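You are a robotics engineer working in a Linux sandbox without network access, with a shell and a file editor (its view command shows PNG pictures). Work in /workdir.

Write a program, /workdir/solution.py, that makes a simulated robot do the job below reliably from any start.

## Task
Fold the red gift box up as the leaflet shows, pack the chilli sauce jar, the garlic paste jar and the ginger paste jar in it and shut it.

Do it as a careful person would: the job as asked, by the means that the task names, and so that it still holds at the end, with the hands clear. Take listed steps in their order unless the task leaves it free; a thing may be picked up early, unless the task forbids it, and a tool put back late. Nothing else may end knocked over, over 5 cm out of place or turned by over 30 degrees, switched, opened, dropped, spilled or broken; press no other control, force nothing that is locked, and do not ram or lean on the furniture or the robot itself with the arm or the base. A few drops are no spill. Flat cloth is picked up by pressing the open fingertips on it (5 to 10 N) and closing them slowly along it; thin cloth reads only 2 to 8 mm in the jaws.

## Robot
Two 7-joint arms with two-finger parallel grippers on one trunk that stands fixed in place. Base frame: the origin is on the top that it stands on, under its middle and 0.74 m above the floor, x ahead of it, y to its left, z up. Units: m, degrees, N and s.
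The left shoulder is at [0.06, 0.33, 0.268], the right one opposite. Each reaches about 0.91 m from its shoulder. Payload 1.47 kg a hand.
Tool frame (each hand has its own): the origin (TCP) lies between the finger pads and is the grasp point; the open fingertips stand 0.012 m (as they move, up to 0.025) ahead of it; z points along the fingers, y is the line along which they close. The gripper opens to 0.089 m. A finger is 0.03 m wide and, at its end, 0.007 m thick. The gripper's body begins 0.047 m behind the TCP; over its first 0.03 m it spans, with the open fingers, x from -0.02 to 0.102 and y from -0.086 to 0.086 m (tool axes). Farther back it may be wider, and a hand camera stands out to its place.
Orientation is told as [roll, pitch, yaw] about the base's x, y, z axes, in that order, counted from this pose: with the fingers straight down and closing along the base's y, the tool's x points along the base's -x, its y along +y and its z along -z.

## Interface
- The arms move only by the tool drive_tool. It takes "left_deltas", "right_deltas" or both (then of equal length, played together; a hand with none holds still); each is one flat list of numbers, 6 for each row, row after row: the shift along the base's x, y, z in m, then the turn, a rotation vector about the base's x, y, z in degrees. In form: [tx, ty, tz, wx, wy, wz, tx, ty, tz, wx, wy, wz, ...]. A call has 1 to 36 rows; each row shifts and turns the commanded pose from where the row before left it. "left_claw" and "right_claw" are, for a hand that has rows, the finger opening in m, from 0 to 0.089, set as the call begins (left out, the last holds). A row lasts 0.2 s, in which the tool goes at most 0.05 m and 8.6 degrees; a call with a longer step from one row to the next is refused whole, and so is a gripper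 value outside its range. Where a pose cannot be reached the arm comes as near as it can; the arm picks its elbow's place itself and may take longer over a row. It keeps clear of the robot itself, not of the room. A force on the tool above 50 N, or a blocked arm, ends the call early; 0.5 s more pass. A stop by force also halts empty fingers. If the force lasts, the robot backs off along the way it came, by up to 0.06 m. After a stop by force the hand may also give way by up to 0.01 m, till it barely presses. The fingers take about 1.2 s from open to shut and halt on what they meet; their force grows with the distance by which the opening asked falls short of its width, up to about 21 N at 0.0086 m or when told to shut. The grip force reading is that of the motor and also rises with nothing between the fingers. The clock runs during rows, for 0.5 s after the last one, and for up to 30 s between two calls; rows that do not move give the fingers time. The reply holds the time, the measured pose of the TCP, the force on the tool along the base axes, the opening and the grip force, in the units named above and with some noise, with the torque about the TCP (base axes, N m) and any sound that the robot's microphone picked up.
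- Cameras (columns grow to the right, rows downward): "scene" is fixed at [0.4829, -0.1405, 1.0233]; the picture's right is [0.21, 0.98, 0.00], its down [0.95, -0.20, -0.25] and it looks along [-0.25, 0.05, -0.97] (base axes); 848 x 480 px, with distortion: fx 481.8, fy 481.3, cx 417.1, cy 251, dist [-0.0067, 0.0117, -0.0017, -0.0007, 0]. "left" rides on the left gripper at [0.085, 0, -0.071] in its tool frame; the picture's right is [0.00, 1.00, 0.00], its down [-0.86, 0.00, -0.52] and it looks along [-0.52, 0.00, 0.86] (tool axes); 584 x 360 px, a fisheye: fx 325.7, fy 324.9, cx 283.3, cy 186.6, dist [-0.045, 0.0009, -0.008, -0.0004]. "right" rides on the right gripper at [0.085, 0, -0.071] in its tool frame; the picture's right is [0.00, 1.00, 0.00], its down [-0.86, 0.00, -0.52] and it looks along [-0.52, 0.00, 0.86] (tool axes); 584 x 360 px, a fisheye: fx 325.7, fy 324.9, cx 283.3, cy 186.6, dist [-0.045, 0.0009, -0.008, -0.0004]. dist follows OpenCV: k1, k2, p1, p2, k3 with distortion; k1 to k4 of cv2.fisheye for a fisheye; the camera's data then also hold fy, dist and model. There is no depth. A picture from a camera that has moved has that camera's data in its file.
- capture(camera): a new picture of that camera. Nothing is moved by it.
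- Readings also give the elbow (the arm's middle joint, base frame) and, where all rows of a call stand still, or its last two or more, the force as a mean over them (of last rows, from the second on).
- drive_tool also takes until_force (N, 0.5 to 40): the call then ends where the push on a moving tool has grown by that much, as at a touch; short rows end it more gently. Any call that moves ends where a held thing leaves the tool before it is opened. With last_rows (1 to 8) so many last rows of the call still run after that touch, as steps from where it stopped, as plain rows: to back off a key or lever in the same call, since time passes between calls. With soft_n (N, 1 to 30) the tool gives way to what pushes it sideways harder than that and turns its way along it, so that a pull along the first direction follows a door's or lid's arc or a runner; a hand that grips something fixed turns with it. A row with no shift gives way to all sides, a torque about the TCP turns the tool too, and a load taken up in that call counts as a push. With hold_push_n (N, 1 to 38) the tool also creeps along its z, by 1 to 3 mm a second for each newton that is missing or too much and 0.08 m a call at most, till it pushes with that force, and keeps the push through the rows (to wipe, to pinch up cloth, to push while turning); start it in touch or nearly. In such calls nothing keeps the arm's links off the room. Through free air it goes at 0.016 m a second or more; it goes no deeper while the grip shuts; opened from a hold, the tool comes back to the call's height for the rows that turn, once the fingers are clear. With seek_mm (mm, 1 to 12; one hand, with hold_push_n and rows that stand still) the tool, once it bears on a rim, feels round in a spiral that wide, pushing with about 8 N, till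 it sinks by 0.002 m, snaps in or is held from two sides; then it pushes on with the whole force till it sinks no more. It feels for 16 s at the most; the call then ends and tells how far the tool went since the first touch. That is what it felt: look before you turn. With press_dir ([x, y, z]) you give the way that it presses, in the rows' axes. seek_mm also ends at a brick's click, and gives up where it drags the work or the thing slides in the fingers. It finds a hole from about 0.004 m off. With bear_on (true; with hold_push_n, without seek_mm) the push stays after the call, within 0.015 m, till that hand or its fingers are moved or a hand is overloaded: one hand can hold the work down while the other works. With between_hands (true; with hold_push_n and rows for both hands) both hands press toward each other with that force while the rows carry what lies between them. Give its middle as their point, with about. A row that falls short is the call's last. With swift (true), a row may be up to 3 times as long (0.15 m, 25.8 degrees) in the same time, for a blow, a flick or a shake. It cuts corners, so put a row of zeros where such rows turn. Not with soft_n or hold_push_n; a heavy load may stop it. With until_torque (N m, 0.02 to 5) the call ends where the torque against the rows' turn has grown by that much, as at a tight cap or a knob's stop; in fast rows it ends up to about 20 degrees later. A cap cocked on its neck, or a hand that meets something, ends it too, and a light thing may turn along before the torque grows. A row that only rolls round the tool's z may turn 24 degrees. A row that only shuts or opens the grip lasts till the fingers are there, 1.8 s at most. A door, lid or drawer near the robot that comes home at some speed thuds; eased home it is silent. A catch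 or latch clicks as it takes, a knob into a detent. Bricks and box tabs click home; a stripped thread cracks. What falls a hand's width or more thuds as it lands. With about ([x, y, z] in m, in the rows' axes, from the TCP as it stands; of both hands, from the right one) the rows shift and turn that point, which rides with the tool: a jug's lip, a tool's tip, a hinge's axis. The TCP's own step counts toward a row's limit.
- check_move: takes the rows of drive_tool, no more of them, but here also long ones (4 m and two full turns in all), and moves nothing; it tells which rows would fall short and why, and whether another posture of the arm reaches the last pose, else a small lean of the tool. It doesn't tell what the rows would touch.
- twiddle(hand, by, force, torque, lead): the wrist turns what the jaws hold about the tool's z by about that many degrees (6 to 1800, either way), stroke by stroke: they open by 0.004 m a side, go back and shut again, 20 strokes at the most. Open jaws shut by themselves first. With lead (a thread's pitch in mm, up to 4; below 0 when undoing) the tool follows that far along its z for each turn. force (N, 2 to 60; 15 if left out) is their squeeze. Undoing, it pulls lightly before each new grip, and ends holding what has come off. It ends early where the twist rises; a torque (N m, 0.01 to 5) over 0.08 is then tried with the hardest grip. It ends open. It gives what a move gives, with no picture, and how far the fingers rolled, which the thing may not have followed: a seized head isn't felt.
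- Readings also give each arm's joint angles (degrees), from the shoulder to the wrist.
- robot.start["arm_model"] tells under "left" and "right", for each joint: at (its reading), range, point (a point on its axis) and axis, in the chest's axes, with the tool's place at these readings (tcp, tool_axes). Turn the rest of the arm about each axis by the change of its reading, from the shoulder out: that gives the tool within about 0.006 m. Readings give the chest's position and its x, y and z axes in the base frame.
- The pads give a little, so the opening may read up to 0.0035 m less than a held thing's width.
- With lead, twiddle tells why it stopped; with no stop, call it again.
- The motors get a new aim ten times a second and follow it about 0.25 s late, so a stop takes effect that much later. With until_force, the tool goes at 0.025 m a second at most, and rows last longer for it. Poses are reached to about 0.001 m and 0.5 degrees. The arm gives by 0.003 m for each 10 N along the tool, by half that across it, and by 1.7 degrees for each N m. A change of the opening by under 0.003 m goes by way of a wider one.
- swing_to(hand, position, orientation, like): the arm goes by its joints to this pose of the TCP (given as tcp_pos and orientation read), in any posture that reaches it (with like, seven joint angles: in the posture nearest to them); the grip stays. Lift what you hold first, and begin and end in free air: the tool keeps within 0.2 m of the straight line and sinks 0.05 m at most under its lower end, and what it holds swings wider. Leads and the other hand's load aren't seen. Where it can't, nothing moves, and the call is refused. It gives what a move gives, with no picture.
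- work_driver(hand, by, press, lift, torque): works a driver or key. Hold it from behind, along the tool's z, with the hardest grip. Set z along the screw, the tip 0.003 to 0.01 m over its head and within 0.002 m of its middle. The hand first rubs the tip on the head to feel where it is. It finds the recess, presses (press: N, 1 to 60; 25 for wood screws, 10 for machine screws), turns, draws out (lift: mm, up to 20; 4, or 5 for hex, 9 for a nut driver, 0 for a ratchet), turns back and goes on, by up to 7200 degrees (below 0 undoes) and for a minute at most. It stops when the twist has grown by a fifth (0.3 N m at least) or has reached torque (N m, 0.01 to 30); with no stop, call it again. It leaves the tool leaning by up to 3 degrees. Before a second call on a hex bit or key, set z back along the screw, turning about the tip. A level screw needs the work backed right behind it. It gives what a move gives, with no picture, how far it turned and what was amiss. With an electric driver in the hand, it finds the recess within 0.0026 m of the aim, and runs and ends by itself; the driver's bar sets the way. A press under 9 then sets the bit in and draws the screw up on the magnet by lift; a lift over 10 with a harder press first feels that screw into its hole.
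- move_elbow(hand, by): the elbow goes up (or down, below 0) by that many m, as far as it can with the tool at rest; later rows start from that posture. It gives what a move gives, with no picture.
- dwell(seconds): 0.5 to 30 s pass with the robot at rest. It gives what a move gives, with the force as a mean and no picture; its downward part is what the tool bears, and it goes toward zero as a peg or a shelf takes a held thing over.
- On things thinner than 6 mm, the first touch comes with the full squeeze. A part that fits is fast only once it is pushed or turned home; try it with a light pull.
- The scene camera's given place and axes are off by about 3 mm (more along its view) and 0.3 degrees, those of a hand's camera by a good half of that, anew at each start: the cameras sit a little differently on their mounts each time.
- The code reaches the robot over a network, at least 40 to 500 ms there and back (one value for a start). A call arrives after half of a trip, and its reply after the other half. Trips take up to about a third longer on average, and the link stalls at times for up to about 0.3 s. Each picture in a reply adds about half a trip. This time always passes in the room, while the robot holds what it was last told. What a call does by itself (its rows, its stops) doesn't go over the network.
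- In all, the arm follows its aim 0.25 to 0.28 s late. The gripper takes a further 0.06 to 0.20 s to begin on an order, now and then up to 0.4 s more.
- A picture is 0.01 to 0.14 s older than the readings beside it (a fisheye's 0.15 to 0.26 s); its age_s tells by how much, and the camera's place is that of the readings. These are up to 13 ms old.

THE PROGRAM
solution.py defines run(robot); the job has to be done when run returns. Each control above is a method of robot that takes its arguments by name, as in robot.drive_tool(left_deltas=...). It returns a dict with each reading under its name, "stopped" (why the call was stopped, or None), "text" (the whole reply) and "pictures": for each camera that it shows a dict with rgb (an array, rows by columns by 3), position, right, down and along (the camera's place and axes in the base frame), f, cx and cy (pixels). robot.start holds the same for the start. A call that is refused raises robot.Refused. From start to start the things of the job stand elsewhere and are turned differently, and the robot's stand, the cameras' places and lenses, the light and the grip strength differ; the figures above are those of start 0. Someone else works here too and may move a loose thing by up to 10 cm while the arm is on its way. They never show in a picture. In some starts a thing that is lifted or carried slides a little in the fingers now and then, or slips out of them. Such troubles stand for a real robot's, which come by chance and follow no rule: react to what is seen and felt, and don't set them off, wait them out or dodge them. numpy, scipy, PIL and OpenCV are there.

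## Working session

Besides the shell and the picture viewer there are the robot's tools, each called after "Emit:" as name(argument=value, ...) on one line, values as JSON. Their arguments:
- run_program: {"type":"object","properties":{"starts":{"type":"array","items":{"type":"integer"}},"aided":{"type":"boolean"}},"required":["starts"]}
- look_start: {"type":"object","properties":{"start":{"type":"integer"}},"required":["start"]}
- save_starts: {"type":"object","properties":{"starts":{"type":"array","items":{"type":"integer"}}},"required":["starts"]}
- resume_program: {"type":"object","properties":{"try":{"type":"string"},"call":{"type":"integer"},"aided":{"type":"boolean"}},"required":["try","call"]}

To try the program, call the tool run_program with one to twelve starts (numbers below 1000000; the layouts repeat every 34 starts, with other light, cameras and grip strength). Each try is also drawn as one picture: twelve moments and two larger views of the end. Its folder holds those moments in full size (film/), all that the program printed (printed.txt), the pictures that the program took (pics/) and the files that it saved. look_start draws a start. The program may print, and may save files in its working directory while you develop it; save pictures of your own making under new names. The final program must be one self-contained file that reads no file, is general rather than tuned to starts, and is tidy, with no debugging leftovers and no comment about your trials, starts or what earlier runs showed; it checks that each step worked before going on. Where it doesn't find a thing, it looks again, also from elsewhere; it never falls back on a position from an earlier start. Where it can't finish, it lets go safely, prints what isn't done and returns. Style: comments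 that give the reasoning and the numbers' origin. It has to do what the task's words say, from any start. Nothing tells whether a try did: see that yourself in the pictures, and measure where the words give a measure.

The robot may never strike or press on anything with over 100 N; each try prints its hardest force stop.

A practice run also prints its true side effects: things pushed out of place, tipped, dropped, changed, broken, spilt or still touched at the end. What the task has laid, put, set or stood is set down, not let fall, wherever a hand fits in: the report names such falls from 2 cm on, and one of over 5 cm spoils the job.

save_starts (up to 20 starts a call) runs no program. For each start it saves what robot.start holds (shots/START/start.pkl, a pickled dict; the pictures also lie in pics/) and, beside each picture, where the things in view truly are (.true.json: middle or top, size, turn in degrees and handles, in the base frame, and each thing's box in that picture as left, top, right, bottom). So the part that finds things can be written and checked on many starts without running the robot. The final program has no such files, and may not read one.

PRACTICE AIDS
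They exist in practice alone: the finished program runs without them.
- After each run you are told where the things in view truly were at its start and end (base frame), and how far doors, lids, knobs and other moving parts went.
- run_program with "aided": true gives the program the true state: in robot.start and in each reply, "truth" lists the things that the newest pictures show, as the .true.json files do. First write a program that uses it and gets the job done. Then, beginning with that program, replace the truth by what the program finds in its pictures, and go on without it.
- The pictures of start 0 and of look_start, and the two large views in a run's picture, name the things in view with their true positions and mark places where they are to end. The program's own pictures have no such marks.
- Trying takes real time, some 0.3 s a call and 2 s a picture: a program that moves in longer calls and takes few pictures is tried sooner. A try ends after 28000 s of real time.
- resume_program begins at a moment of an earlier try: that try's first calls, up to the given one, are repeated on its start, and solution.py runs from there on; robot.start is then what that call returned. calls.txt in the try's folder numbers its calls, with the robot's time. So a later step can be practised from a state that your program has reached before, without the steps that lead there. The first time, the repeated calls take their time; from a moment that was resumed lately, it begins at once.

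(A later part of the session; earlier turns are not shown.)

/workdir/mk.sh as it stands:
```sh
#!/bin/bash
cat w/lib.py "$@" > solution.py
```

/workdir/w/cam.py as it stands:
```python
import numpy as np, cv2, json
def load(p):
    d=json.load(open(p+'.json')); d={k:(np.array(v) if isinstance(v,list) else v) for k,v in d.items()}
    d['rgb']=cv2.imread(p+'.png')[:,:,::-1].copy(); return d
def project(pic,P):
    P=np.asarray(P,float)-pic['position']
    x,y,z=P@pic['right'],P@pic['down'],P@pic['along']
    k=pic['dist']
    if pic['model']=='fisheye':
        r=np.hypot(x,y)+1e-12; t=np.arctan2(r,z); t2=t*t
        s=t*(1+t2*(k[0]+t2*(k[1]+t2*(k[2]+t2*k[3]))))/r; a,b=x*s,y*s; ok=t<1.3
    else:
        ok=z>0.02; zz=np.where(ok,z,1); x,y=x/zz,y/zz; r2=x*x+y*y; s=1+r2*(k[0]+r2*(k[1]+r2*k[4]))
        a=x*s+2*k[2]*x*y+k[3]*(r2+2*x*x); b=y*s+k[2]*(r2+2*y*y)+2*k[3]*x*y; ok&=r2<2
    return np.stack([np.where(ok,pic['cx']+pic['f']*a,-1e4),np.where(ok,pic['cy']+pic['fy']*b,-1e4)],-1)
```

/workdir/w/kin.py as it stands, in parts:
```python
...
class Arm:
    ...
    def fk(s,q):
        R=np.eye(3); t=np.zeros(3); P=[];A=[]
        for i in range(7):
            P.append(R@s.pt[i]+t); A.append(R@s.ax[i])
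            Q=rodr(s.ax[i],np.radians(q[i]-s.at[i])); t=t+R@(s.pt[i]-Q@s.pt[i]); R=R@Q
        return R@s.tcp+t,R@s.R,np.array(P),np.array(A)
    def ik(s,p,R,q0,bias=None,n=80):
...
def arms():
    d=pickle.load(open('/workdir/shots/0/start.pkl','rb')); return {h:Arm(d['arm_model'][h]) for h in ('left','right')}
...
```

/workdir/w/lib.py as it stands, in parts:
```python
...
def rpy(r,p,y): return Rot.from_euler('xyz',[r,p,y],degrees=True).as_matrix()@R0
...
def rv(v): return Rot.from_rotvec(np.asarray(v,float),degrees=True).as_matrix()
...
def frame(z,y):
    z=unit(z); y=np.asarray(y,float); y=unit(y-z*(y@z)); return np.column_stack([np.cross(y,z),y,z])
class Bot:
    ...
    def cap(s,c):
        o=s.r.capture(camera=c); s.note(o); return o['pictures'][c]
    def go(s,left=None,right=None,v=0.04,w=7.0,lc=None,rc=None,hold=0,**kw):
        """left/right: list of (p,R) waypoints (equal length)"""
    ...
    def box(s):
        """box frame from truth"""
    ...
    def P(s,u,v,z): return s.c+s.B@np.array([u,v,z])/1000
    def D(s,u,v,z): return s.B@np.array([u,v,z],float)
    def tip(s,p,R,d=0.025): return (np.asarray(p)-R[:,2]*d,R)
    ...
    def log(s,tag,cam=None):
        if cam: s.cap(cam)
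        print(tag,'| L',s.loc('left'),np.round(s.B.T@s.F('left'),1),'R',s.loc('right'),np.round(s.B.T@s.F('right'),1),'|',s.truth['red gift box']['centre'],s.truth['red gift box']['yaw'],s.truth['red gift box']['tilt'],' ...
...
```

```bash
cd /workdir
pip list 2>/dev/null | head -40 | tr '\n' ';' | tr -s ' '; which gcc g++ cc; cat > w/pack.py <<'E'
import numpy as np,cv2
half=np.array([(0,-121.5),(95,-121.5),(123,-119),(147,-104),(147,-60),(163,-57.5),(233.5,-51),(237,0),(233.5,51),(163,57.5),(147,60),(147,104),(123,119),(95,121),(120,142),(143,170),(143,208),(87.5,228),(82,234),(82,280),(70,292),(0,292)])
poly=np.vstack([half,(half*[-1,1])[::-1]]).astype(np.float32)
for X in (0.22,0.24,0.26,0.28,0.30,0.32):
    res=[]
    for yaw in range(40,141,5):
        best=(-9,0)
        a=np.radians(yaw); R=np.array([[np.cos(a),-np.sin(a)],[np.sin(a),np.cos(a)]])
        for y in np.arange(-0.25,0.0,0.005) if 1 else 0:
            cl=min(-cv2.pointPolygonTest(poly,tuple(map(float,R.T@(np.array(o)-[X,y])*1000)),True)-r for o,r in (((0,0),48),((0.05,0),30),((0.06,-0.33),64),((0.06,0.33),64)))
            if cl>best[0]: best=(cl,y)
        res.append(f'{yaw}:{best[0]:.0f}@{best[1]*1000:.0f}' if best[0]>-9 else '')
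    print(X,' '.join(r for r in res if r))
E
python3 w/pack.py; python3 -c "
import pickle,cv2,numpy as np,sys
sys.path.insert(0,'w')
from cam import *
out=[]
for s,ax in ((13,0),(11,0),(4,0),(31,0)):
    pic=pickle.load(open(f'shots/{s}/start.pkl','rb'))['pictures']['scene']
    S=1200
    A,Z=np.meshgrid(np.arange(-0.2,0.14,1/S),np.arange(0.4,-0.04,-1/S))
    m=project(pic,np.stack([A,0*A,Z],-1)).astype(np.float32)
    im=cv2.remap(pic['rgb'][:,:,::-1],m[...,0],m[...,1],cv2.INTER_CUBIC)
    for x in np.arange(-0.2,0.14,0.05):
        for z in np.arange(0,0.4,0.05): cv2.circle(im,(int((x+0.2)*S),int((0.4-z)*S)),4 if abs(x)+abs(z)<1e-6 else 2,(0,255,0),-1)
    out.append(im)
cv2.imwrite('w/v.png',np.hstack(out))
"
```

```text
0.22 
0.24 
0.26 40:1@-5 110:-8@-100 115:-8@-85 125:-5@-45 130:-2@-30 135:4@-20 140:2@-30
0.28 40:5@-5 50:-4@-245 55:-2@-230 60:-4@-230 65:-6@-215 70:-7@-195 75:-8@-180 80:-8@-165 85:-8@-145 105:-5@-115 110:-5@-100 115:-7@-80 120:-6@-60 125:-3@-45 130:4@-35 135:15@-25 140:21@-20
0.3 40:16@-5 45:0@-5 50:13@-245 55:15@-230 60:5@-225 65:-1@-215 70:-3@-200 75:-2@-180 80:-1@-160 85:-0@-145 90:1@-130 95:-1@-125 100:-0@-130 105:-0@-115 110:-2@-95 115:1@-75 120:3@-60 125:7@-45 130:15@-35 135:26@-30 140:36@-20
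0.32 40:31@-5 45:14@-5 50:29@-245 55:28@-225 60:19@-215 65:12@-210 70:5@-195 75:5@-180 80:3@-165 85:9@-145 90:13@-130 95:18@-120 100:13@-120 105:8@-105 110:7@-90 115:9@-75 120:12@-60 125:19@-45 130:30@-40 135:39@-30 140:48@-20which: no gcc in (/usr/local/sbin:/usr/local/bin:/usr/sbin:/usr/bin:/sbin:/bin)
which: no g++ in (/usr/local/sbin:/usr/local/bin:/usr/sbin:/usr/bin:/sbin:/bin)
which: no cc in (/usr/local/sbin:/usr/local/bin:/usr/sbin:/usr/bin:/sbin:/bin)
```

View /workdir/w/v.png

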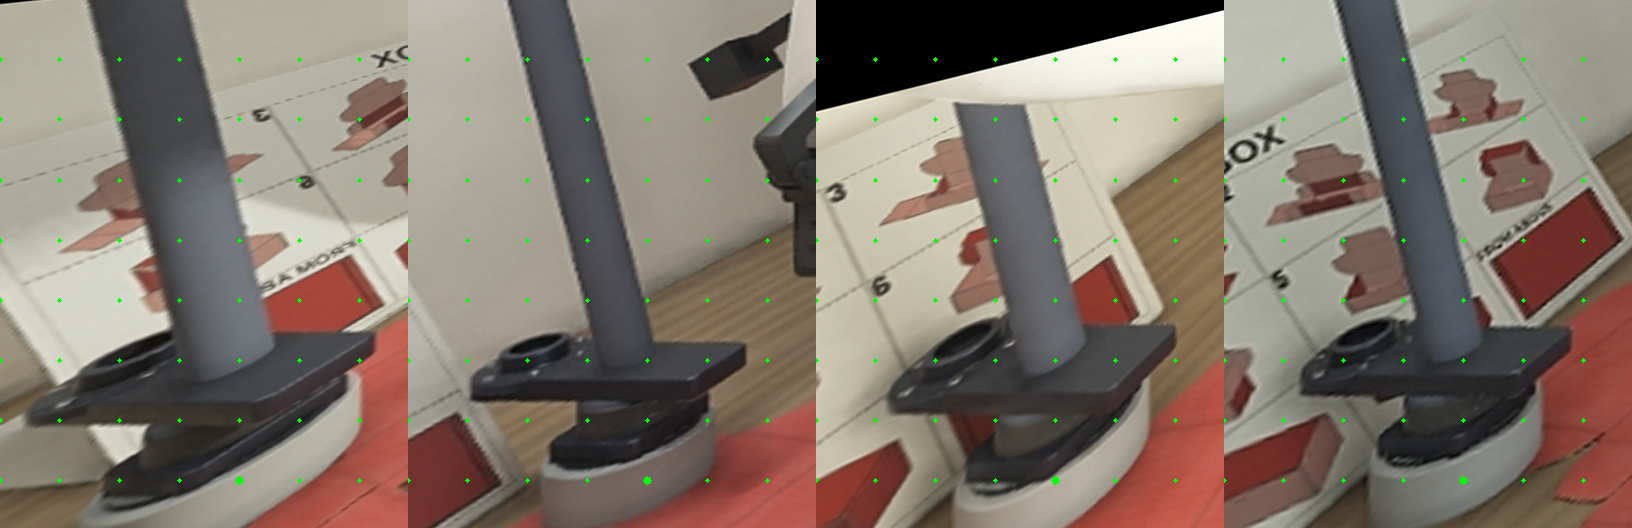

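```bash
cd /workdir; tail -3 runs/013_start30/calls.txt; cat > w/e6.py <<'E'
def run(robot):
    b=Bot(robot); b.cap('scene'); b.cap('right'); b.box()
    b.go(left=(b.cmd['left'][0]+[0,0.1,0.15],None),right=(b.cmd['right'][0]+[0.05,0,0.12],None))
    b.go(left=([0.35,0.22,0.25],rpy(0,0,180)))
    R=frame([0,0,-1],b.D(0,-1,0))
    b.go(right=b.tip(b.P(0,-64,110),R),rc=0.04)
    b.go(right=b.tip(b.P(0,-62,35),R)); b.go(right=(None,None),rc=0.0,hold=8); b.log('grip','right'); print(b.last['right_width'])
    p=b.cmd['right'][0]
    Q=rv([0,0,-8])
    b.go(right=([0.27,-0.01,p[2]+0.002],Q@R),v=0.01,hold=4); b.log('slid','scene'); b.cap('right')
    for i in range(4):
        p,R=b.cmd['right']; b.go(right=(p+[0,0,0.01],rv([0,6,0])@R),v=0.01,hold=4); b.cap('right'); b.log('lift','scene')
        print({k:b.truth[k]['centre'] for k in ('lid','back wall','tuck flap','left lid wing') if k in b.truth})
E
./mk.sh w/e6.py
```

```text
37 97.4 s capture
38 123.1 s dwell
39 123.2 s capture
```

Emit:
resume_program(try="013_start30", call=39, aided=true)

```text
start 30: the program ran to its end; ended at 145 s after 23 calls; force stops 0; side effects: gift front is still touched; picture: runs/014_start30/film.png
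truly, at the start (base frame, m): red gift box middle [0.228, -0.103, 0.002], turned 102.0 degrees; chilli sauce jar middle [0.291, 0.145, 0.02], turned -111.0 degrees; red gift box inside top [0.224, -0.104, 0.003], turned 102.0 degrees; garlic paste jar middle [0.095, 0.178, 0.02], turned 124.0 degrees; ginger paste jar middle [0.272, -0.419, 0.02], turned -43.0 degrees; red gift box right front ear middle [0.287, 0.033, 0.002], turned to -0.0 degrees (shut 90.0, open 0.0); red gift box front wall middle [0.314, -0.084, 0.002], turned to 0.0 degrees (shut 90.0, open 0.0); red gift box right outer wall middle [0.2, 0.025, 0.002], turned to -0.0 degrees (shut 90.0, open 0.0); red gift box right wall top middle [0.192, 0.06, 0.002], turned to 0.0 degrees (shut 90.0, open 0.0); red gift box right inner wall middle [0.184, 0.095, 0.002], turned to 0.0 degrees (shut 90.0, open 0.0); red gift box left inner wall middle [0.271, -0.3, 0.002], turned to 0.0 degrees (shut 90.0, open 0.0); red gift box left front ear middle [0.339, -0.201, 0.002], turned to -0.0 degrees (shut 90.0, open 0.0); red gift box left wall top middle [0.264, -0.266, 0.002], turned to 0.0 degrees (shut 90.0, open 0.0); red gift box left outer wall middle [0.256, -0.231, 0.002], turned to -0.0 degrees (shut 90.0, open 0.0); red gift box right back ear middle [0.116, -0.004, 0.002], turned to 0.0 degrees (shut 90.0, open 0.0); red gift box back wall middle [0.141, -0.122, 0.002], turned to -0.0 degrees (shut 90.0, open 0.0)
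truly, at the end (base frame, m): red gift box middle [0.191, -0.005, 0.041], turned 90.0 degrees; chilli sauce jar middle [0.295, 0.149, 0.02], turned -117.0 degrees; red gift box inside top [0.186, -0.005, 0.041], turned 90.0 degrees; garlic paste jar middle [0.095, 0.178, 0.02], turned 124.0 degrees; ginger paste jar middle [0.272, -0.419, 0.02], turned -43.0 degrees; red gift box front wall middle [0.259, -0.005, 0.079], turned to 57.4 degrees (shut 90.0, open 0.0); red gift box right front ear middle [0.261, 0.115, 0.078], turned to -4.6 degrees (shut 90.0, open 0.0); red gift box left front ear middle [0.262, -0.125, 0.076], turned to -6.9 degrees (shut 90.0, open 0.0); red gift box right outer wall middle [0.19, 0.126, 0.041], turned to 0.2 degrees (shut 90.0, open 0.0); red gift box back wall middle [0.102, -0.005, 0.027], turned to 0.7 degrees (shut 90.0, open 0.0); red gift box right wall top middle [0.19, 0.162, 0.042], turned to -0.0 degrees (shut 90.0, open 0.0); red gift box right back ear middle [0.104, 0.115, 0.028], turned to 0.3 degrees (shut 90.0, open 0.0); red gift box left outer wall middle [0.191, -0.136, 0.04], turned to 0.1 degrees (shut 90.0, open 0.0); red gift box right inner wall middle [0.19, 0.197, 0.042], turned to -0.0 degrees (shut 90.0, open 0.0); red gift box left wall top middle [0.191, -0.172, 0.04], turned to -0.1 degrees (shut 90.0, open 0.0); red gift box left back ear middle [0.104, -0.125, 0.027], turned to 0.0 degrees (shut 90.0, open 0.0)
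truly, parts that move: red gift box right front ear turns from 90 (shut) to 0 (open) degrees: -0 at the start, -21.2 to -0 on the way, -4.6 at the end; red gift box front wall turns from 90 (shut) to 0 (open) degrees: 0 at the start, 0 to 144.4 on the way, 57.4 at the end; red gift box right outer wall turns from 90 (shut) to 0 (open) degrees: -0 at the start, -0 to 0.4 on the way, 0.2 at the end; red gift box right wall top turns from 90 (shut) to 0 (open) degrees: 0 at the start, 0 to 0 on the way, -0 at the end; red gift box right inner wall turns from 90 (shut) to 0 (open) degrees: 0 at the start, 0 to 0 on the way, -0 at the end; red gift box left inner wall turns from 90 (shut) to 0 (open) degrees: 0 at the start, 0 to 0 on the way, 0 at the end; red gift box left front ear turns from 90 (shut) to 0 (open) degrees: -0 at the start, -21.2 to -0 on the way, -6.9 at the end; red gift box left wall top turns from 90 (shut) to 0 (open) degrees: 0 at the start, -0.1 to 0 on the way, -0.1 at the end
STOP stopped in row 5 (left hand): the arm was blocked (forearm on something outside); the commanded pose is now the measured one
STOP stopped in row 3 (left hand): the arm was blocked; the commanded pose is now the measured one
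grip | L [142.3   3.8 109.4] [-0.1  0.1 -0.4] R [  1.  -61.3  34.6] [-0.6  0.6  1.3] | [0.226, -0.107, 0.002] 98.0 0 FW=90 RFE=-7 LFE=-7
0.0032
slid | L [142.4   3.7 109.4] [ 0.2 -1.   0.1] R [ 94.5 -62.1  38.6] [-0.8  0.2 -0.6] | [0.214, -0.006, 0.004] 90.0 2 FW=88 RFE=-2 LFE=-7 BW=1
lift | L [142.3   3.8 109.4] [ 0.9 -0.1  0.4] R [ 94.5 -59.8  48.1] [ 1.1  1.5 -0.3] | [0.208, -0.007, 0.012] 90.0 3 FW=81 RFE=-5 LFE=-7 BW=1
{'lid': [0.047, -0.136, 0.002], 'back wall': [0.119, -0.007, 0.007]}
lift | L [142.4   3.7 109.4] [-0.7  0.3  0.5] R [ 94.7 -56.3  58.9] [-0.5 -0.7  0.7] | [0.202, -0.007, 0.021] 90.0 5 FW=73 RFE=-5 LFE=-7 BW=1
{'lid': [0.047, -0.136, 0.002], 'back wall': [0.113, -0.008, 0.014]}
lift | L [142.3   3.8 109.4] [-0.5  0.6  0.1] R [ 96.  -54.4  69. ] [ 0.1 -0.4 -0.8] | [0.196, -0.006, 0.03] 90.0 7 FW=65 RFE=-5 LFE=-7 BW=1
{'lid': [0.047, -0.136, 0.002], 'back wall': [0.108, -0.005, 0.02]}
lift | L [142.3   3.8 109.4] [-0.1 -0.9 -1. ] R [ 96.8 -51.6  79.6] [-0.1 -0.5 -1. ] | [0.191, -0.005, 0.041] 90.0 9 FW=57 RFE=-5 LFE=-7 BW=1
{'lid': [0.047, -0.136, 0.002], 'back wall': [0.102, -0.005, 0.027]}
```

```bash
cd /workdir
cat > w/e6.py <<'E'
def run(robot):
    b=Bot(robot); b.cap('scene'); b.box()
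    print(b.last['left_joint angles'],b.last['left_elbow'],b.last['left_tcp_pos'],b.last['left_orientation'])
    for i in range(6):
        p,R=b.cmd['right']; b.go(right=(p+[0,0,0.02],rv([0,5,0])@R),v=0.01,hold=4); b.cap('right'); b.log('lift','scene')
        print({k:b.truth[k]['centre'] for k in ('lid','back wall','tuck flap','left lid wing') if k in b.truth})
E
./mk.sh w/e6.py; tail -1 runs/014_start30/calls.txt
```

```text
62 145.1 s capture
```

Emit:
resume_program(try="014_start30", call=62, aided=true)

```text
start 30: the program ran to its end; ended at 158 s after 19 calls; force stops 0; side effects: gift is still touched; gift front is still touched; gift right front ear is still touched; picture: runs/015_start30/film.png
truly, at the start (base frame, m): red gift box middle [0.228, -0.103, 0.002], turned 102.0 degrees; chilli sauce jar middle [0.291, 0.145, 0.02], turned -111.0 degrees; red gift box inside top [0.224, -0.104, 0.003], turned 102.0 degrees; garlic paste jar middle [0.095, 0.178, 0.02], turned 124.0 degrees; ginger paste jar middle [0.272, -0.419, 0.02], turned -43.0 degrees; red gift box right front ear middle [0.287, 0.033, 0.002], turned to -0.0 degrees (shut 90.0, open 0.0); red gift box front wall middle [0.314, -0.084, 0.002], turned to 0.0 degrees (shut 90.0, open 0.0); red gift box right outer wall middle [0.2, 0.025, 0.002], turned to -0.0 degrees (shut 90.0, open 0.0); red gift box right wall top middle [0.192, 0.06, 0.002], turned to 0.0 degrees (shut 90.0, open 0.0); red gift box right inner wall middle [0.184, 0.095, 0.002], turned to 0.0 degrees (shut 90.0, open 0.0); red gift box left inner wall middle [0.271, -0.3, 0.002], turned to 0.0 degrees (shut 90.0, open 0.0); red gift box left front ear middle [0.339, -0.201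, 0.002], turned to -0.0 degrees (shut 90.0, open 0.0); red gift box left wall top middle [0.264, -0.266, 0.002], turned to 0.0 degrees (shut 90.0, open 0.0); red gift box left outer wall middle [0.256, -0.231, 0.002], turned to -0.0 degrees (shut 90.0, open 0.0); red gift box right back ear middle [0.116, -0.004, 0.002], turned to 0.0 degrees (shut 90.0, open 0.0); red gift box back wall middle [0.141, -0.122, 0.002], turned to -0.0 degrees (shut 90.0, open 0.0)
truly, at the end (base frame, m): red gift box middle [0.217, -0.026, 0.132], turned 90.0 degrees; chilli sauce jar middle [0.294, 0.149, 0.02], turned -119.0 degrees; red gift box inside top [0.214, -0.026, 0.128], turned 90.0 degrees; ginger paste jar middle [0.272, -0.419, 0.02], turned -43.0 degrees; red gift box front wall middle [0.251, -0.01, 0.205], turned to -43.6 degrees (shut 90.0, open 0.0); red gift box right outer wall middle [0.216, 0.103, 0.104], turned to -0.3 degrees (shut 90.0, open 0.0); red gift box right front ear middle [0.251, 0.107, 0.178], turned to -4.8 degrees (shut 90.0, open 0.0); red gift box back wall middle [0.178, -0.04, 0.063], turned to 55.2 degrees (shut 90.0, open 0.0); red gift box right back ear middle [0.179, 0.077, 0.039], turned to 0.3 degrees (shut 90.0, open 0.0); red gift box right wall top middle [0.216, 0.138, 0.097], turned to -0.0 degrees (shut 90.0, open 0.0); red gift box left front ear middle [0.253, -0.127, 0.227], turned to -6.8 degrees (shut 90.0, open 0.0); red gift box right inner wall middle [0.216, 0.172, 0.089], turned to -0.0 degrees (shut 90.0, open 0.0); red gift box left outer wall middle [0.218, -0.154, 0.159], turned to -0.1 degrees (shut 90.0, open 0.0); red gift box right lid wing middle [0.095, 0.062, 0.014], turned to 0.5 degrees (shut 90.0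, open 0.0); red gift box lid middle [0.095, -0.047, 0.037], turned to 12.1 degrees (shut 90.0, open 0.0); red gift box left wall top middle [0.218, -0.189, 0.167], turned to -0.1 degrees (shut 90.0, open 0.0)
truly, parts that move: red gift box right front ear turns from 90 (shut) to 0 (open) degrees: -0 at the start, -6.9 to -0 on the way, -4.8 at the end; red gift box front wall turns from 90 (shut) to 0 (open) degrees: 0 at the start, -43.6 to 89.7 on the way, -43.6 at the end; red gift box right outer wall turns from 90 (shut) to 0 (open) degrees: -0 at the start, -0.3 to 0.2 on the way, -0.3 at the end; red gift box right wall top turns from 90 (shut) to 0 (open) degrees: 0 at the start, 0 to 0 on the way, -0 at the end; red gift box right inner wall turns from 90 (shut) to 0 (open) degrees: 0 at the start, 0 to 0 on the way, -0 at the end; red gift box left inner wall turns from 90 (shut) to 0 (open) degrees: 0 at the start, 0 to 0 on the way, 0 at the end; red gift box left front ear turns from 90 (shut) to 0 (open) degrees: -0 at the start, -6.9 to -0 on the way, -6.8 at the end; red gift box left wall top turns from 90 (shut) to 0 (open) degrees: 0 at the start, -0.1 to 0 on the way, -0.1 at the end
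[51.4, -36.1, 18.3, 172.5, 41.1, 23.0, 43.0] [-0.0324, 0.4251, 0.5358] [0.1964, 0.0384, 0.1326] [24.2, 0.4, -169.9]
lift | L [ 34.4  -8.4 109.8] [-0.3  0.3 -0.2] R [ -4.  -67.9 101.1] [-0.2  0.9 -0.4] | [0.187, -0.006, 0.059] 90.0 13 FW=48 RFE=-5 LFE=-7
{'back wall': [0.1, -0.006, 0.039]}
lift | L [ 34.4  -8.4 109.8] [ 0.2  0.  -0.3] R [ -3.5 -65.8 122.5] [-0.4 -0.  -2.5] | [0.184, -0.006, 0.074] 90.0 21 FW=35 RFE=-5 LFE=-7 BW=2
{'back wall': [0.101, -0.006, 0.043]}
lift | L [ 34.4  -8.3 109.8] [-0.7 -0.8  0.4] R [ -3.7 -64.  142.6] [-1.1  1.5 -1.9] | [0.183, -0.006, 0.089] 90.0 29 FW=23 RFE=-5 LFE=-7 BW=4 LID=11
{'lid': [0.021, -0.006, 0.022], 'back wall': [0.104, -0.006, 0.048]}
lift | L [ 30.8  -9.5 119.1] [ 1.8  3.  15.4] R [ -5.7 -63.1 159.9] [ -2.   -2.7 -15.3] | [0.187, -0.009, 0.099] 90.0 37 FW=13 RFE=-5 LFE=-7 BW=12 LID=12
{'lid': [0.03, -0.01, 0.024], 'back wall': [0.112, -0.01, 0.051]}
lift | L [ 31.5  -8.9 117.4] [ 1.8  4.5 12.9] R [ -4.9 -64.6 186.2] [ -0.9  -4.3 -13.3] | [0.211, -0.012, 0.109] 90.0 70 FW=-27 RFE=-5 LFE=-7 BW=46 LID=13
{'lid': [0.078, -0.017, 0.02], 'back wall': [0.162, -0.016, 0.043]}
lift | L [ 31.   -9.8 118.2] [-0.6  2.9 15.2] R [ -5.7 -63.2 207.4] [  0.4  -3.1 -13. ] | [0.217, -0.026, 0.132] 90.0 81 FW=-44 RFE=-5 LFE=-7 BW=55 LID=12
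{'lid': [0.095, -0.047, 0.037], 'back wall': [0.178, -0.04, 0.063]}
```

```bash
cd /workdir
python3 - <<'E'
import re,glob,numpy as np
import sys; sys.path.insert(0,'/workdir/w')
from kin import *; from lib import *
A=arms()
# reach map: vertical-ish hand, tip at z=0
for tilt in (0,20):
  print('tilt fwd',tilt)
  for x in (0.05,0.1,0.15,0.2,0.25,0.3):
    s=''
    for y in (-0.2,-0.15,-0.1,-0.05,0,0.05,0.1,0.15,0.2,0.25,0.3):
        R=rpy(0,0,0); R=rv([0,tilt,0])@rpy(0,0,150)
        q,e=A['left'].ik(np.array([x,y,0.025]),R,[50,0,0,130,0,40,0],bias=lambda q:np.array([0,0,-q[2],0,0,0,0]))
        p,_,P,ax=A['left'].fk(q)
        s+=f' {q[1]:4.0f}/{q[3]:3.0f}/{(P[3]+0.09*ax[3])[1]*100+5.5:2.0f}' if e<1e-3 else '      -     '
    print(x,s)
E
```

```text
tilt fwd 0
0.05    29/115/20   22/126/23   15/137/26    8/148/29    0/158/33   -8/167/37  -18/177/42      -           -           -           -     
0.1    29/114/20   22/126/24   15/137/27    8/147/30    1/157/34   -7/167/38  -18/176/44      -           -           -           -     
0.15    30/113/21   23/124/24   16/135/28    9/146/31    2/155/35   -5/165/39  -15/174/44      -           -           -           -     
0.2    31/110/22   24/122/25   18/133/28   11/143/31    5/152/35   -2/161/39  -10/170/43  -19/177/48      -           -           -     
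0.25    34/106/22   27/118/25   20/129/28   14/138/32    8/148/35    2/156/39   -5/164/42  -11/171/46  -18/177/48      -           -     
0.3    37/101/22   30/113/25   23/124/29   17/133/32   12/142/35    6/150/38    1/157/41   -4/164/44   -9/169/46  -13/173/48  -16/175/48
tilt fwd 20
0.05    31/112/20   24/123/23   17/134/26   10/144/29    3/154/33   -5/163/37  -14/172/42      -           -           -           -     
0.1    32/110/21   25/121/24   18/132/27   11/142/30    4/151/34   -3/160/38  -11/169/42  -22/178/48      -           -           -     
0.15    34/106/21   27/118/24   20/129/27   13/138/31    7/147/34    0/156/38   -7/164/42  -15/172/46  -24/178/50      -           -     
0.2    36/102/22   29/113/25   23/124/28   16/134/31   10/142/34    4/151/37   -2/158/41   -8/165/44  -14/170/47  -19/174/49  -22/177/48
0.25    39/ 95/22   32/108/25   26/118/28   20/128/31   14/136/34    9/144/37    4/151/40   -1/157/43   -5/162/45   -9/165/47  -11/167/47
0.3    44/ 88/22   36/100/25   30/111/28   24/121/31   19/129/34   14/137/37    9/143/40    5/149/42    2/153/44   -1/156/46   -2/158/47
```

```bash
cd /workdir; ls; cat w/lib.py; cat mk.sh
```

```text
mk.sh
pics
runs
shots
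solution.py
start0
w
import numpy as np, cv2, json, pickle
from scipy.spatial.transform import Rotation as Rot
R0=np.diag([-1.,1,-1])
def rpy(r,p,y): return Rot.from_euler('xyz',[r,p,y],degrees=True).as_matrix()@R0
def to_rpy(R): return Rot.from_matrix(R@R0).as_euler('xyz',degrees=True)
def rv(v): return Rot.from_rotvec(np.asarray(v,float),degrees=True).as_matrix()
def unit(v): v=np.asarray(v,float); return v/np.linalg.norm(v)
def frame(z,y):
    z=unit(z); y=np.asarray(y,float); y=unit(y-z*(y@z)); return np.column_stack([np.cross(y,z),y,z])
class Bot:
    def __init__(s,robot):
        s.r=robot; s.last=robot.start; s.truth={}; s.note(robot.start); s.sync()
    def sync(s):
        s.cmd={h:s.pose(h) for h in ('left','right')}
    def pose(s,h): return np.array(s.last[h+'_tcp_pos'],float), rpy(*s.last[h+'_orientation'])
    def note(s,o):
        if 'left_tcp_pos' in o: s.last=o
        t=o.get('truth')
        if t:
            if isinstance(t,dict): t=t.get('things',t)
            for x in t: s.truth[x['name'].replace('red gift box ','')]=x
    def cap(s,c):
        o=s.r.capture(camera=c); s.note(o); return o['pictures'][c]
    def go(s,left=None,right=None,v=0.04,w=7.0,lc=None,rc=None,hold=0,**kw):
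        """left/right: list of (p,R) waypoints (equal length)"""
        W={h:(x if isinstance(x,list) else [x]) for h,x in (('left',left),('right',right)) if x is not None}
        n=max(len(x) for x in W.values())
        cur={h:s.cmd[h] for h in W}; rows={h:[] for h in W}; poses={h:[] for h in W}
        for i in range(n):
            k=1; seg={}
            for h in W:
                p,R=W[h][min(i,len(W[h])-1)]
                p=cur[h][0] if p is None else np.asarray(p,float); R=cur[h][1] if R is None else R
                d=p-cur[h][0]; r=Rot.from_matrix(R@cur[h][1].T).as_rotvec(degrees=True)
                seg[h]=(d,r); k=max(k,int(np.ceil(np.linalg.norm(d)/v-1e-6)),int(np.ceil(np.linalg.norm(r)/w-1e-6)))
                cur[h]=(p,R)
            for h in W: rows[h]+=[np.r_[seg[h][0]/k,seg[h][1]/k]]*k
        for h in W: rows[h]+=[np.zeros(6)]*hold
        N=len(next(iter(rows.values())))
        for a in range(0,N,36):
            args={h+'_deltas':[float(x) for x in np.ravel(rows[h][a:a+36])] for h in W}
            if lc is not None and 'left' in W: args['left_claw']=lc
            if rc is not None and 'right' in W: args['right_claw']=rc
            o=s.r.drive_tool(**args,**kw); s.note(o)
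            if o['stopped']:
                (None if 'as much as was asked' in o['stopped'] else print('STOP',o['stopped']))
                for h in W: s.cmd[h]=s.pose(h)
                return o
        for h in W:
            s.cmd[h]=cur[h]
            e=np.linalg.norm(s.pose(h)[0]-cur[h][0])
            if 'hold_push_n' in kw or 'soft_n' in kw: s.cmd[h]=s.pose(h)
            elif e>0.006: print('SHORT',h,np.round(s.pose(h)[0]-cur[h][0],4)); s.cmd[h]=s.pose(h)
        return o
    def angles(s):
        return ' '.join(f"{''.join(w[0] for w in k.split()).upper() if k!='lid' else 'LID'}={x['now']:.0f}" for k,x in s.truth.items() if 'now' in x)
    def swing(s,h,p,R,like):
        o=s.r.swing_to(hand=h,position=[float(x) for x in p],orientation=[float(x) for x in to_rpy(R)],like=like); s.note(o); s.sync(); return o
    def F(s,h): return np.array(s.last[h+'_wrist_force'])
    def box(s):
        """box frame from truth"""
        t=s.truth; c=np.array(t['red gift box']['centre'],float); c[2]=0
        loc={'left outer wall':(-.0983,0),'right outer wall':(.0983,0),'front wall':(0,-.0565),'back wall':(0,.0565)}
        a=np.radians(t['red gift box']['yaw'])
        for k in ('front wall',):
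            if k in t:
                ax=t[k]['axis']; a2=np.arctan2(-ax[1],-ax[0])
                if np.cos(a-a2)<0: a+=np.pi
        u=np.array([np.cos(a),np.sin(a),0]); s.B=np.column_stack([u,np.cross([0,0,1],u),[0,0,1]]); s.c=c
        return c,np.degrees(a)
    def P(s,u,v,z): return s.c+s.B@np.array([u,v,z])/1000
    def D(s,u,v,z): return s.B@np.array([u,v,z],float)
    def tip(s,p,R,d=0.025): return (np.asarray(p)-R[:,2]*d,R)
    def loc(s,h,d=0.025):
        p,R=s.pose(h); return np.round(s.B.T@(p+R[:,2]*d-s.c)*1000,1)
    def log(s,tag,cam=None):
        if cam: s.cap(cam)
        print(tag,'| L',s.loc('left'),np.round(s.B.T@s.F('left'),1),'R',s.loc('right'),np.round(s.B.T@s.F('right'),1),'|',s.truth['red gift box']['centre'],s.truth['red gift box']['yaw'],s.truth['red gift box']['tilt'],' '.join(a for a in s.angles().split() if not a.endswith(('=0','=-0'))))
np.set_printoptions(precision=4,suppress=True,linewidth=200)
#!/bin/bash
cat w/lib.py "$@" > solution.py
```

```bash
cd /workdir; cat w/cam.py; cat w/kin.py; cat w/e5.py; cat w/e6.py; ls runs; ls start0 start0/pics
```

```text
import numpy as np, cv2, json
def load(p):
    d=json.load(open(p+'.json')); d={k:(np.array(v) if isinstance(v,list) else v) for k,v in d.items()}
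    d['rgb']=cv2.imread(p+'.png')[:,:,::-1].copy(); return d
def project(pic,P):
    P=np.asarray(P,float)-pic['position']
    x,y,z=P@pic['right'],P@pic['down'],P@pic['along']
    k=pic['dist']
    if pic['model']=='fisheye':
        r=np.hypot(x,y)+1e-12; t=np.arctan2(r,z); t2=t*t
        s=t*(1+t2*(k[0]+t2*(k[1]+t2*(k[2]+t2*k[3]))))/r; a,b=x*s,y*s; ok=t<1.3
    else:
        ok=z>0.02; zz=np.where(ok,z,1); x,y=x/zz,y/zz; r2=x*x+y*y; s=1+r2*(k[0]+r2*(k[1]+r2*k[4]))
        a=x*s+2*k[2]*x*y+k[3]*(r2+2*x*x); b=y*s+k[2]*(r2+2*y*y)+2*k[3]*x*y; ok&=r2<2
    return np.stack([np.where(ok,pic['cx']+pic['f']*a,-1e4),np.where(ok,pic['cy']+pic['fy']*b,-1e4)],-1)
import numpy as np, pickle
from scipy.spatial.transform import Rotation as Rot
def rodr(a,t):
    K=np.array([[0,-a[2],a[1]],[a[2],0,-a[0]],[-a[1],a[0],0]]); return np.eye(3)+np.sin(t)*K+(1-np.cos(t))*K@K
class Arm:
    def __init__(s,m,chest=(0,0,0.2679)):
        s.at=np.array(m['at']); s.rng=np.array(m['range']); s.pt=np.array(m['point'])+chest
        s.ax=np.array(m['axis']); s.ax/=np.linalg.norm(s.ax,axis=1)[:,None]
        s.tcp=np.array(m['tcp'])+chest; s.R=np.array(m['tool_axes']).T
    def fk(s,q):
        R=np.eye(3); t=np.zeros(3); P=[];A=[]
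        for i in range(7):
            P.append(R@s.pt[i]+t); A.append(R@s.ax[i])
            Q=rodr(s.ax[i],np.radians(q[i]-s.at[i])); t=t+R@(s.pt[i]-Q@s.pt[i]); R=R@Q
        return R@s.tcp+t,R@s.R,np.array(P),np.array(A)
    def ik(s,p,R,q0,bias=None,n=80):
        q=np.array(q0,float)
        for it in range(n):
            pp,RR,P,A=s.fk(q)
            e=np.r_[p-pp,0.3*Rot.from_matrix(R@RR.T).as_rotvec()]
            J=np.vstack([np.cross(A,pp-P).T,0.3*A.T])
            Ji=J.T@np.linalg.inv(J@J.T+1e-5*np.eye(6)); d=Ji@e
            if bias is not None and it<n-10: d+=(np.eye(7)-Ji@J)@np.radians(bias(q))*0.3
            d*=min(1,0.3/(np.abs(d).max()+1e-12))
            q=np.clip(q+np.degrees(d),s.rng[:,0]+2,s.rng[:,1]-2)
            if bias is None and np.linalg.norm(e)<1e-5: break
        return q,np.linalg.norm(e)
def arms():
    d=pickle.load(open('/workdir/shots/0/start.pkl','rb')); return {h:Arm(d['arm_model'][h]) for h in ('left','right')}
if __name__=='__main__':
    import sys; sys.path.insert(0,'/workdir/w'); from lib import *
    np.set_printoptions(precision=3,suppress=True)
    A=arms()
    for h in A:
        print(h,A[h].fk(np.zeros(7)))
        for s in (1,4,7):
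            d=pickle.load(open(f'/workdir/shots/{s}/start.pkl','rb')); p,R,P,_=A[h].fk(d[h+'_joint angles']); print(p-d[h+'_tcp_pos'],P[3]-d[h+'_elbow'])
        for yaw in (0,90,180,270):
            q,e=A[h].ik(np.array([0.28,0,0.03]),rpy(0,0,yaw),[50,0,0,110,0,70,0],bias=lambda q:np.array([0,0,-q[2],0,0,0,0]))
            print(yaw,q.round(),e,A[h].fk(q)[2][3])
def run(robot):
    b=Bot(robot); b.box()
    b.swing('left',[0.36,0.1,0.2],rpy(0,0,180),[30,0,0,110,0,70,30])
    b.swing('right',[0.38,-0.25,0.2],rpy(0,0,-170),[10,0,0,110,0,70,10])
    Rl=frame(b.D(-0.5,0,-1),b.D(-1,0,0))
    b.go(left=b.tip(b.P(70,25,20),Rl),lc=0.0)
    b.go(left=b.tip(b.P(70,25,-3),Rl),until_force=4)
    o=b.go(left=(None,None),hold=6,hold_push_n=30,bear_on=True,press_dir=[0,0,-1]); b.log('pin')
    def F(): return np.round(b.B.T@np.array(b.last.get('right_mean force',b.F('right'))),2)
    U=-70
    def at(t,back=0):
        # finger's leading flat side (tool -x) against the wall's outer free corner, leaning back
        lean=np.radians(np.interp(t,[0,40,90,170],[40,40,0,0]))
        R=frame(b.D(0,np.sin(lean),-np.cos(lean)),b.D(-1,0,0)); t=np.radians(t)
        n=b.D(0,np.sin(t),np.cos(t)); d=b.D(0,-np.cos(t),np.sin(t))
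        e=b.P(U,-56.5,1.5)+d*0.065-n*0.0015
        return (e-R@[-0.016-back/1000,0,0.015],R)
    p,R=at(0,10); b.go(right=(p+[0,0,0.04],R),rc=0.0); b.go(right=(p,R),hold=6); print('zero',F())
    def show(tag): 
        f=F(); b.truth.pop('front wall',0); b.cap('right'); b.cap('left') if 'front wall' not in b.truth else 0; print(tag,f,b.truth.get('front wall',{}).get('now'))
    last=0
    for T in (20,40,65,90,110,130,150):
        b.go(right=[at(t) for t in np.linspace(last,T,6)],hold=8); show(f'at {T}')
        b.go(right=[at(t) for t in np.linspace(T,T*0.3,6)]+[at(T*0.3,15)],hold=4); show(f'  released')
        if T in (90,150): robot.dwell(seconds=25); show('  +25')
        last=T*0.3
def run(robot):
    b=Bot(robot); b.cap('scene'); b.box()
    print(b.last['left_joint angles'],b.last['left_elbow'],b.last['left_tcp_pos'],b.last['left_orientation'])
    for i in range(6):
        p,R=b.cmd['right']; b.go(right=(p+[0,0,0.02],rv([0,5,0])@R),v=0.01,hold=4); b.cap('right'); b.log('lift','scene')
        print({k:b.truth[k]['centre'] for k in ('lid','back wall','tuck flap','left lid wing') if k in b.truth})
003_start0
004_start0
005_start0
006_start0
007_start0
008_start0
009_start0
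010_start0
011_start0
012_start30
013_start30
014_start30
015_start30
start0:
pics

start0/pics:
000_left.json
000_left.png
000_right.json
000_right.png
000_scene.json
000_scene.png
```

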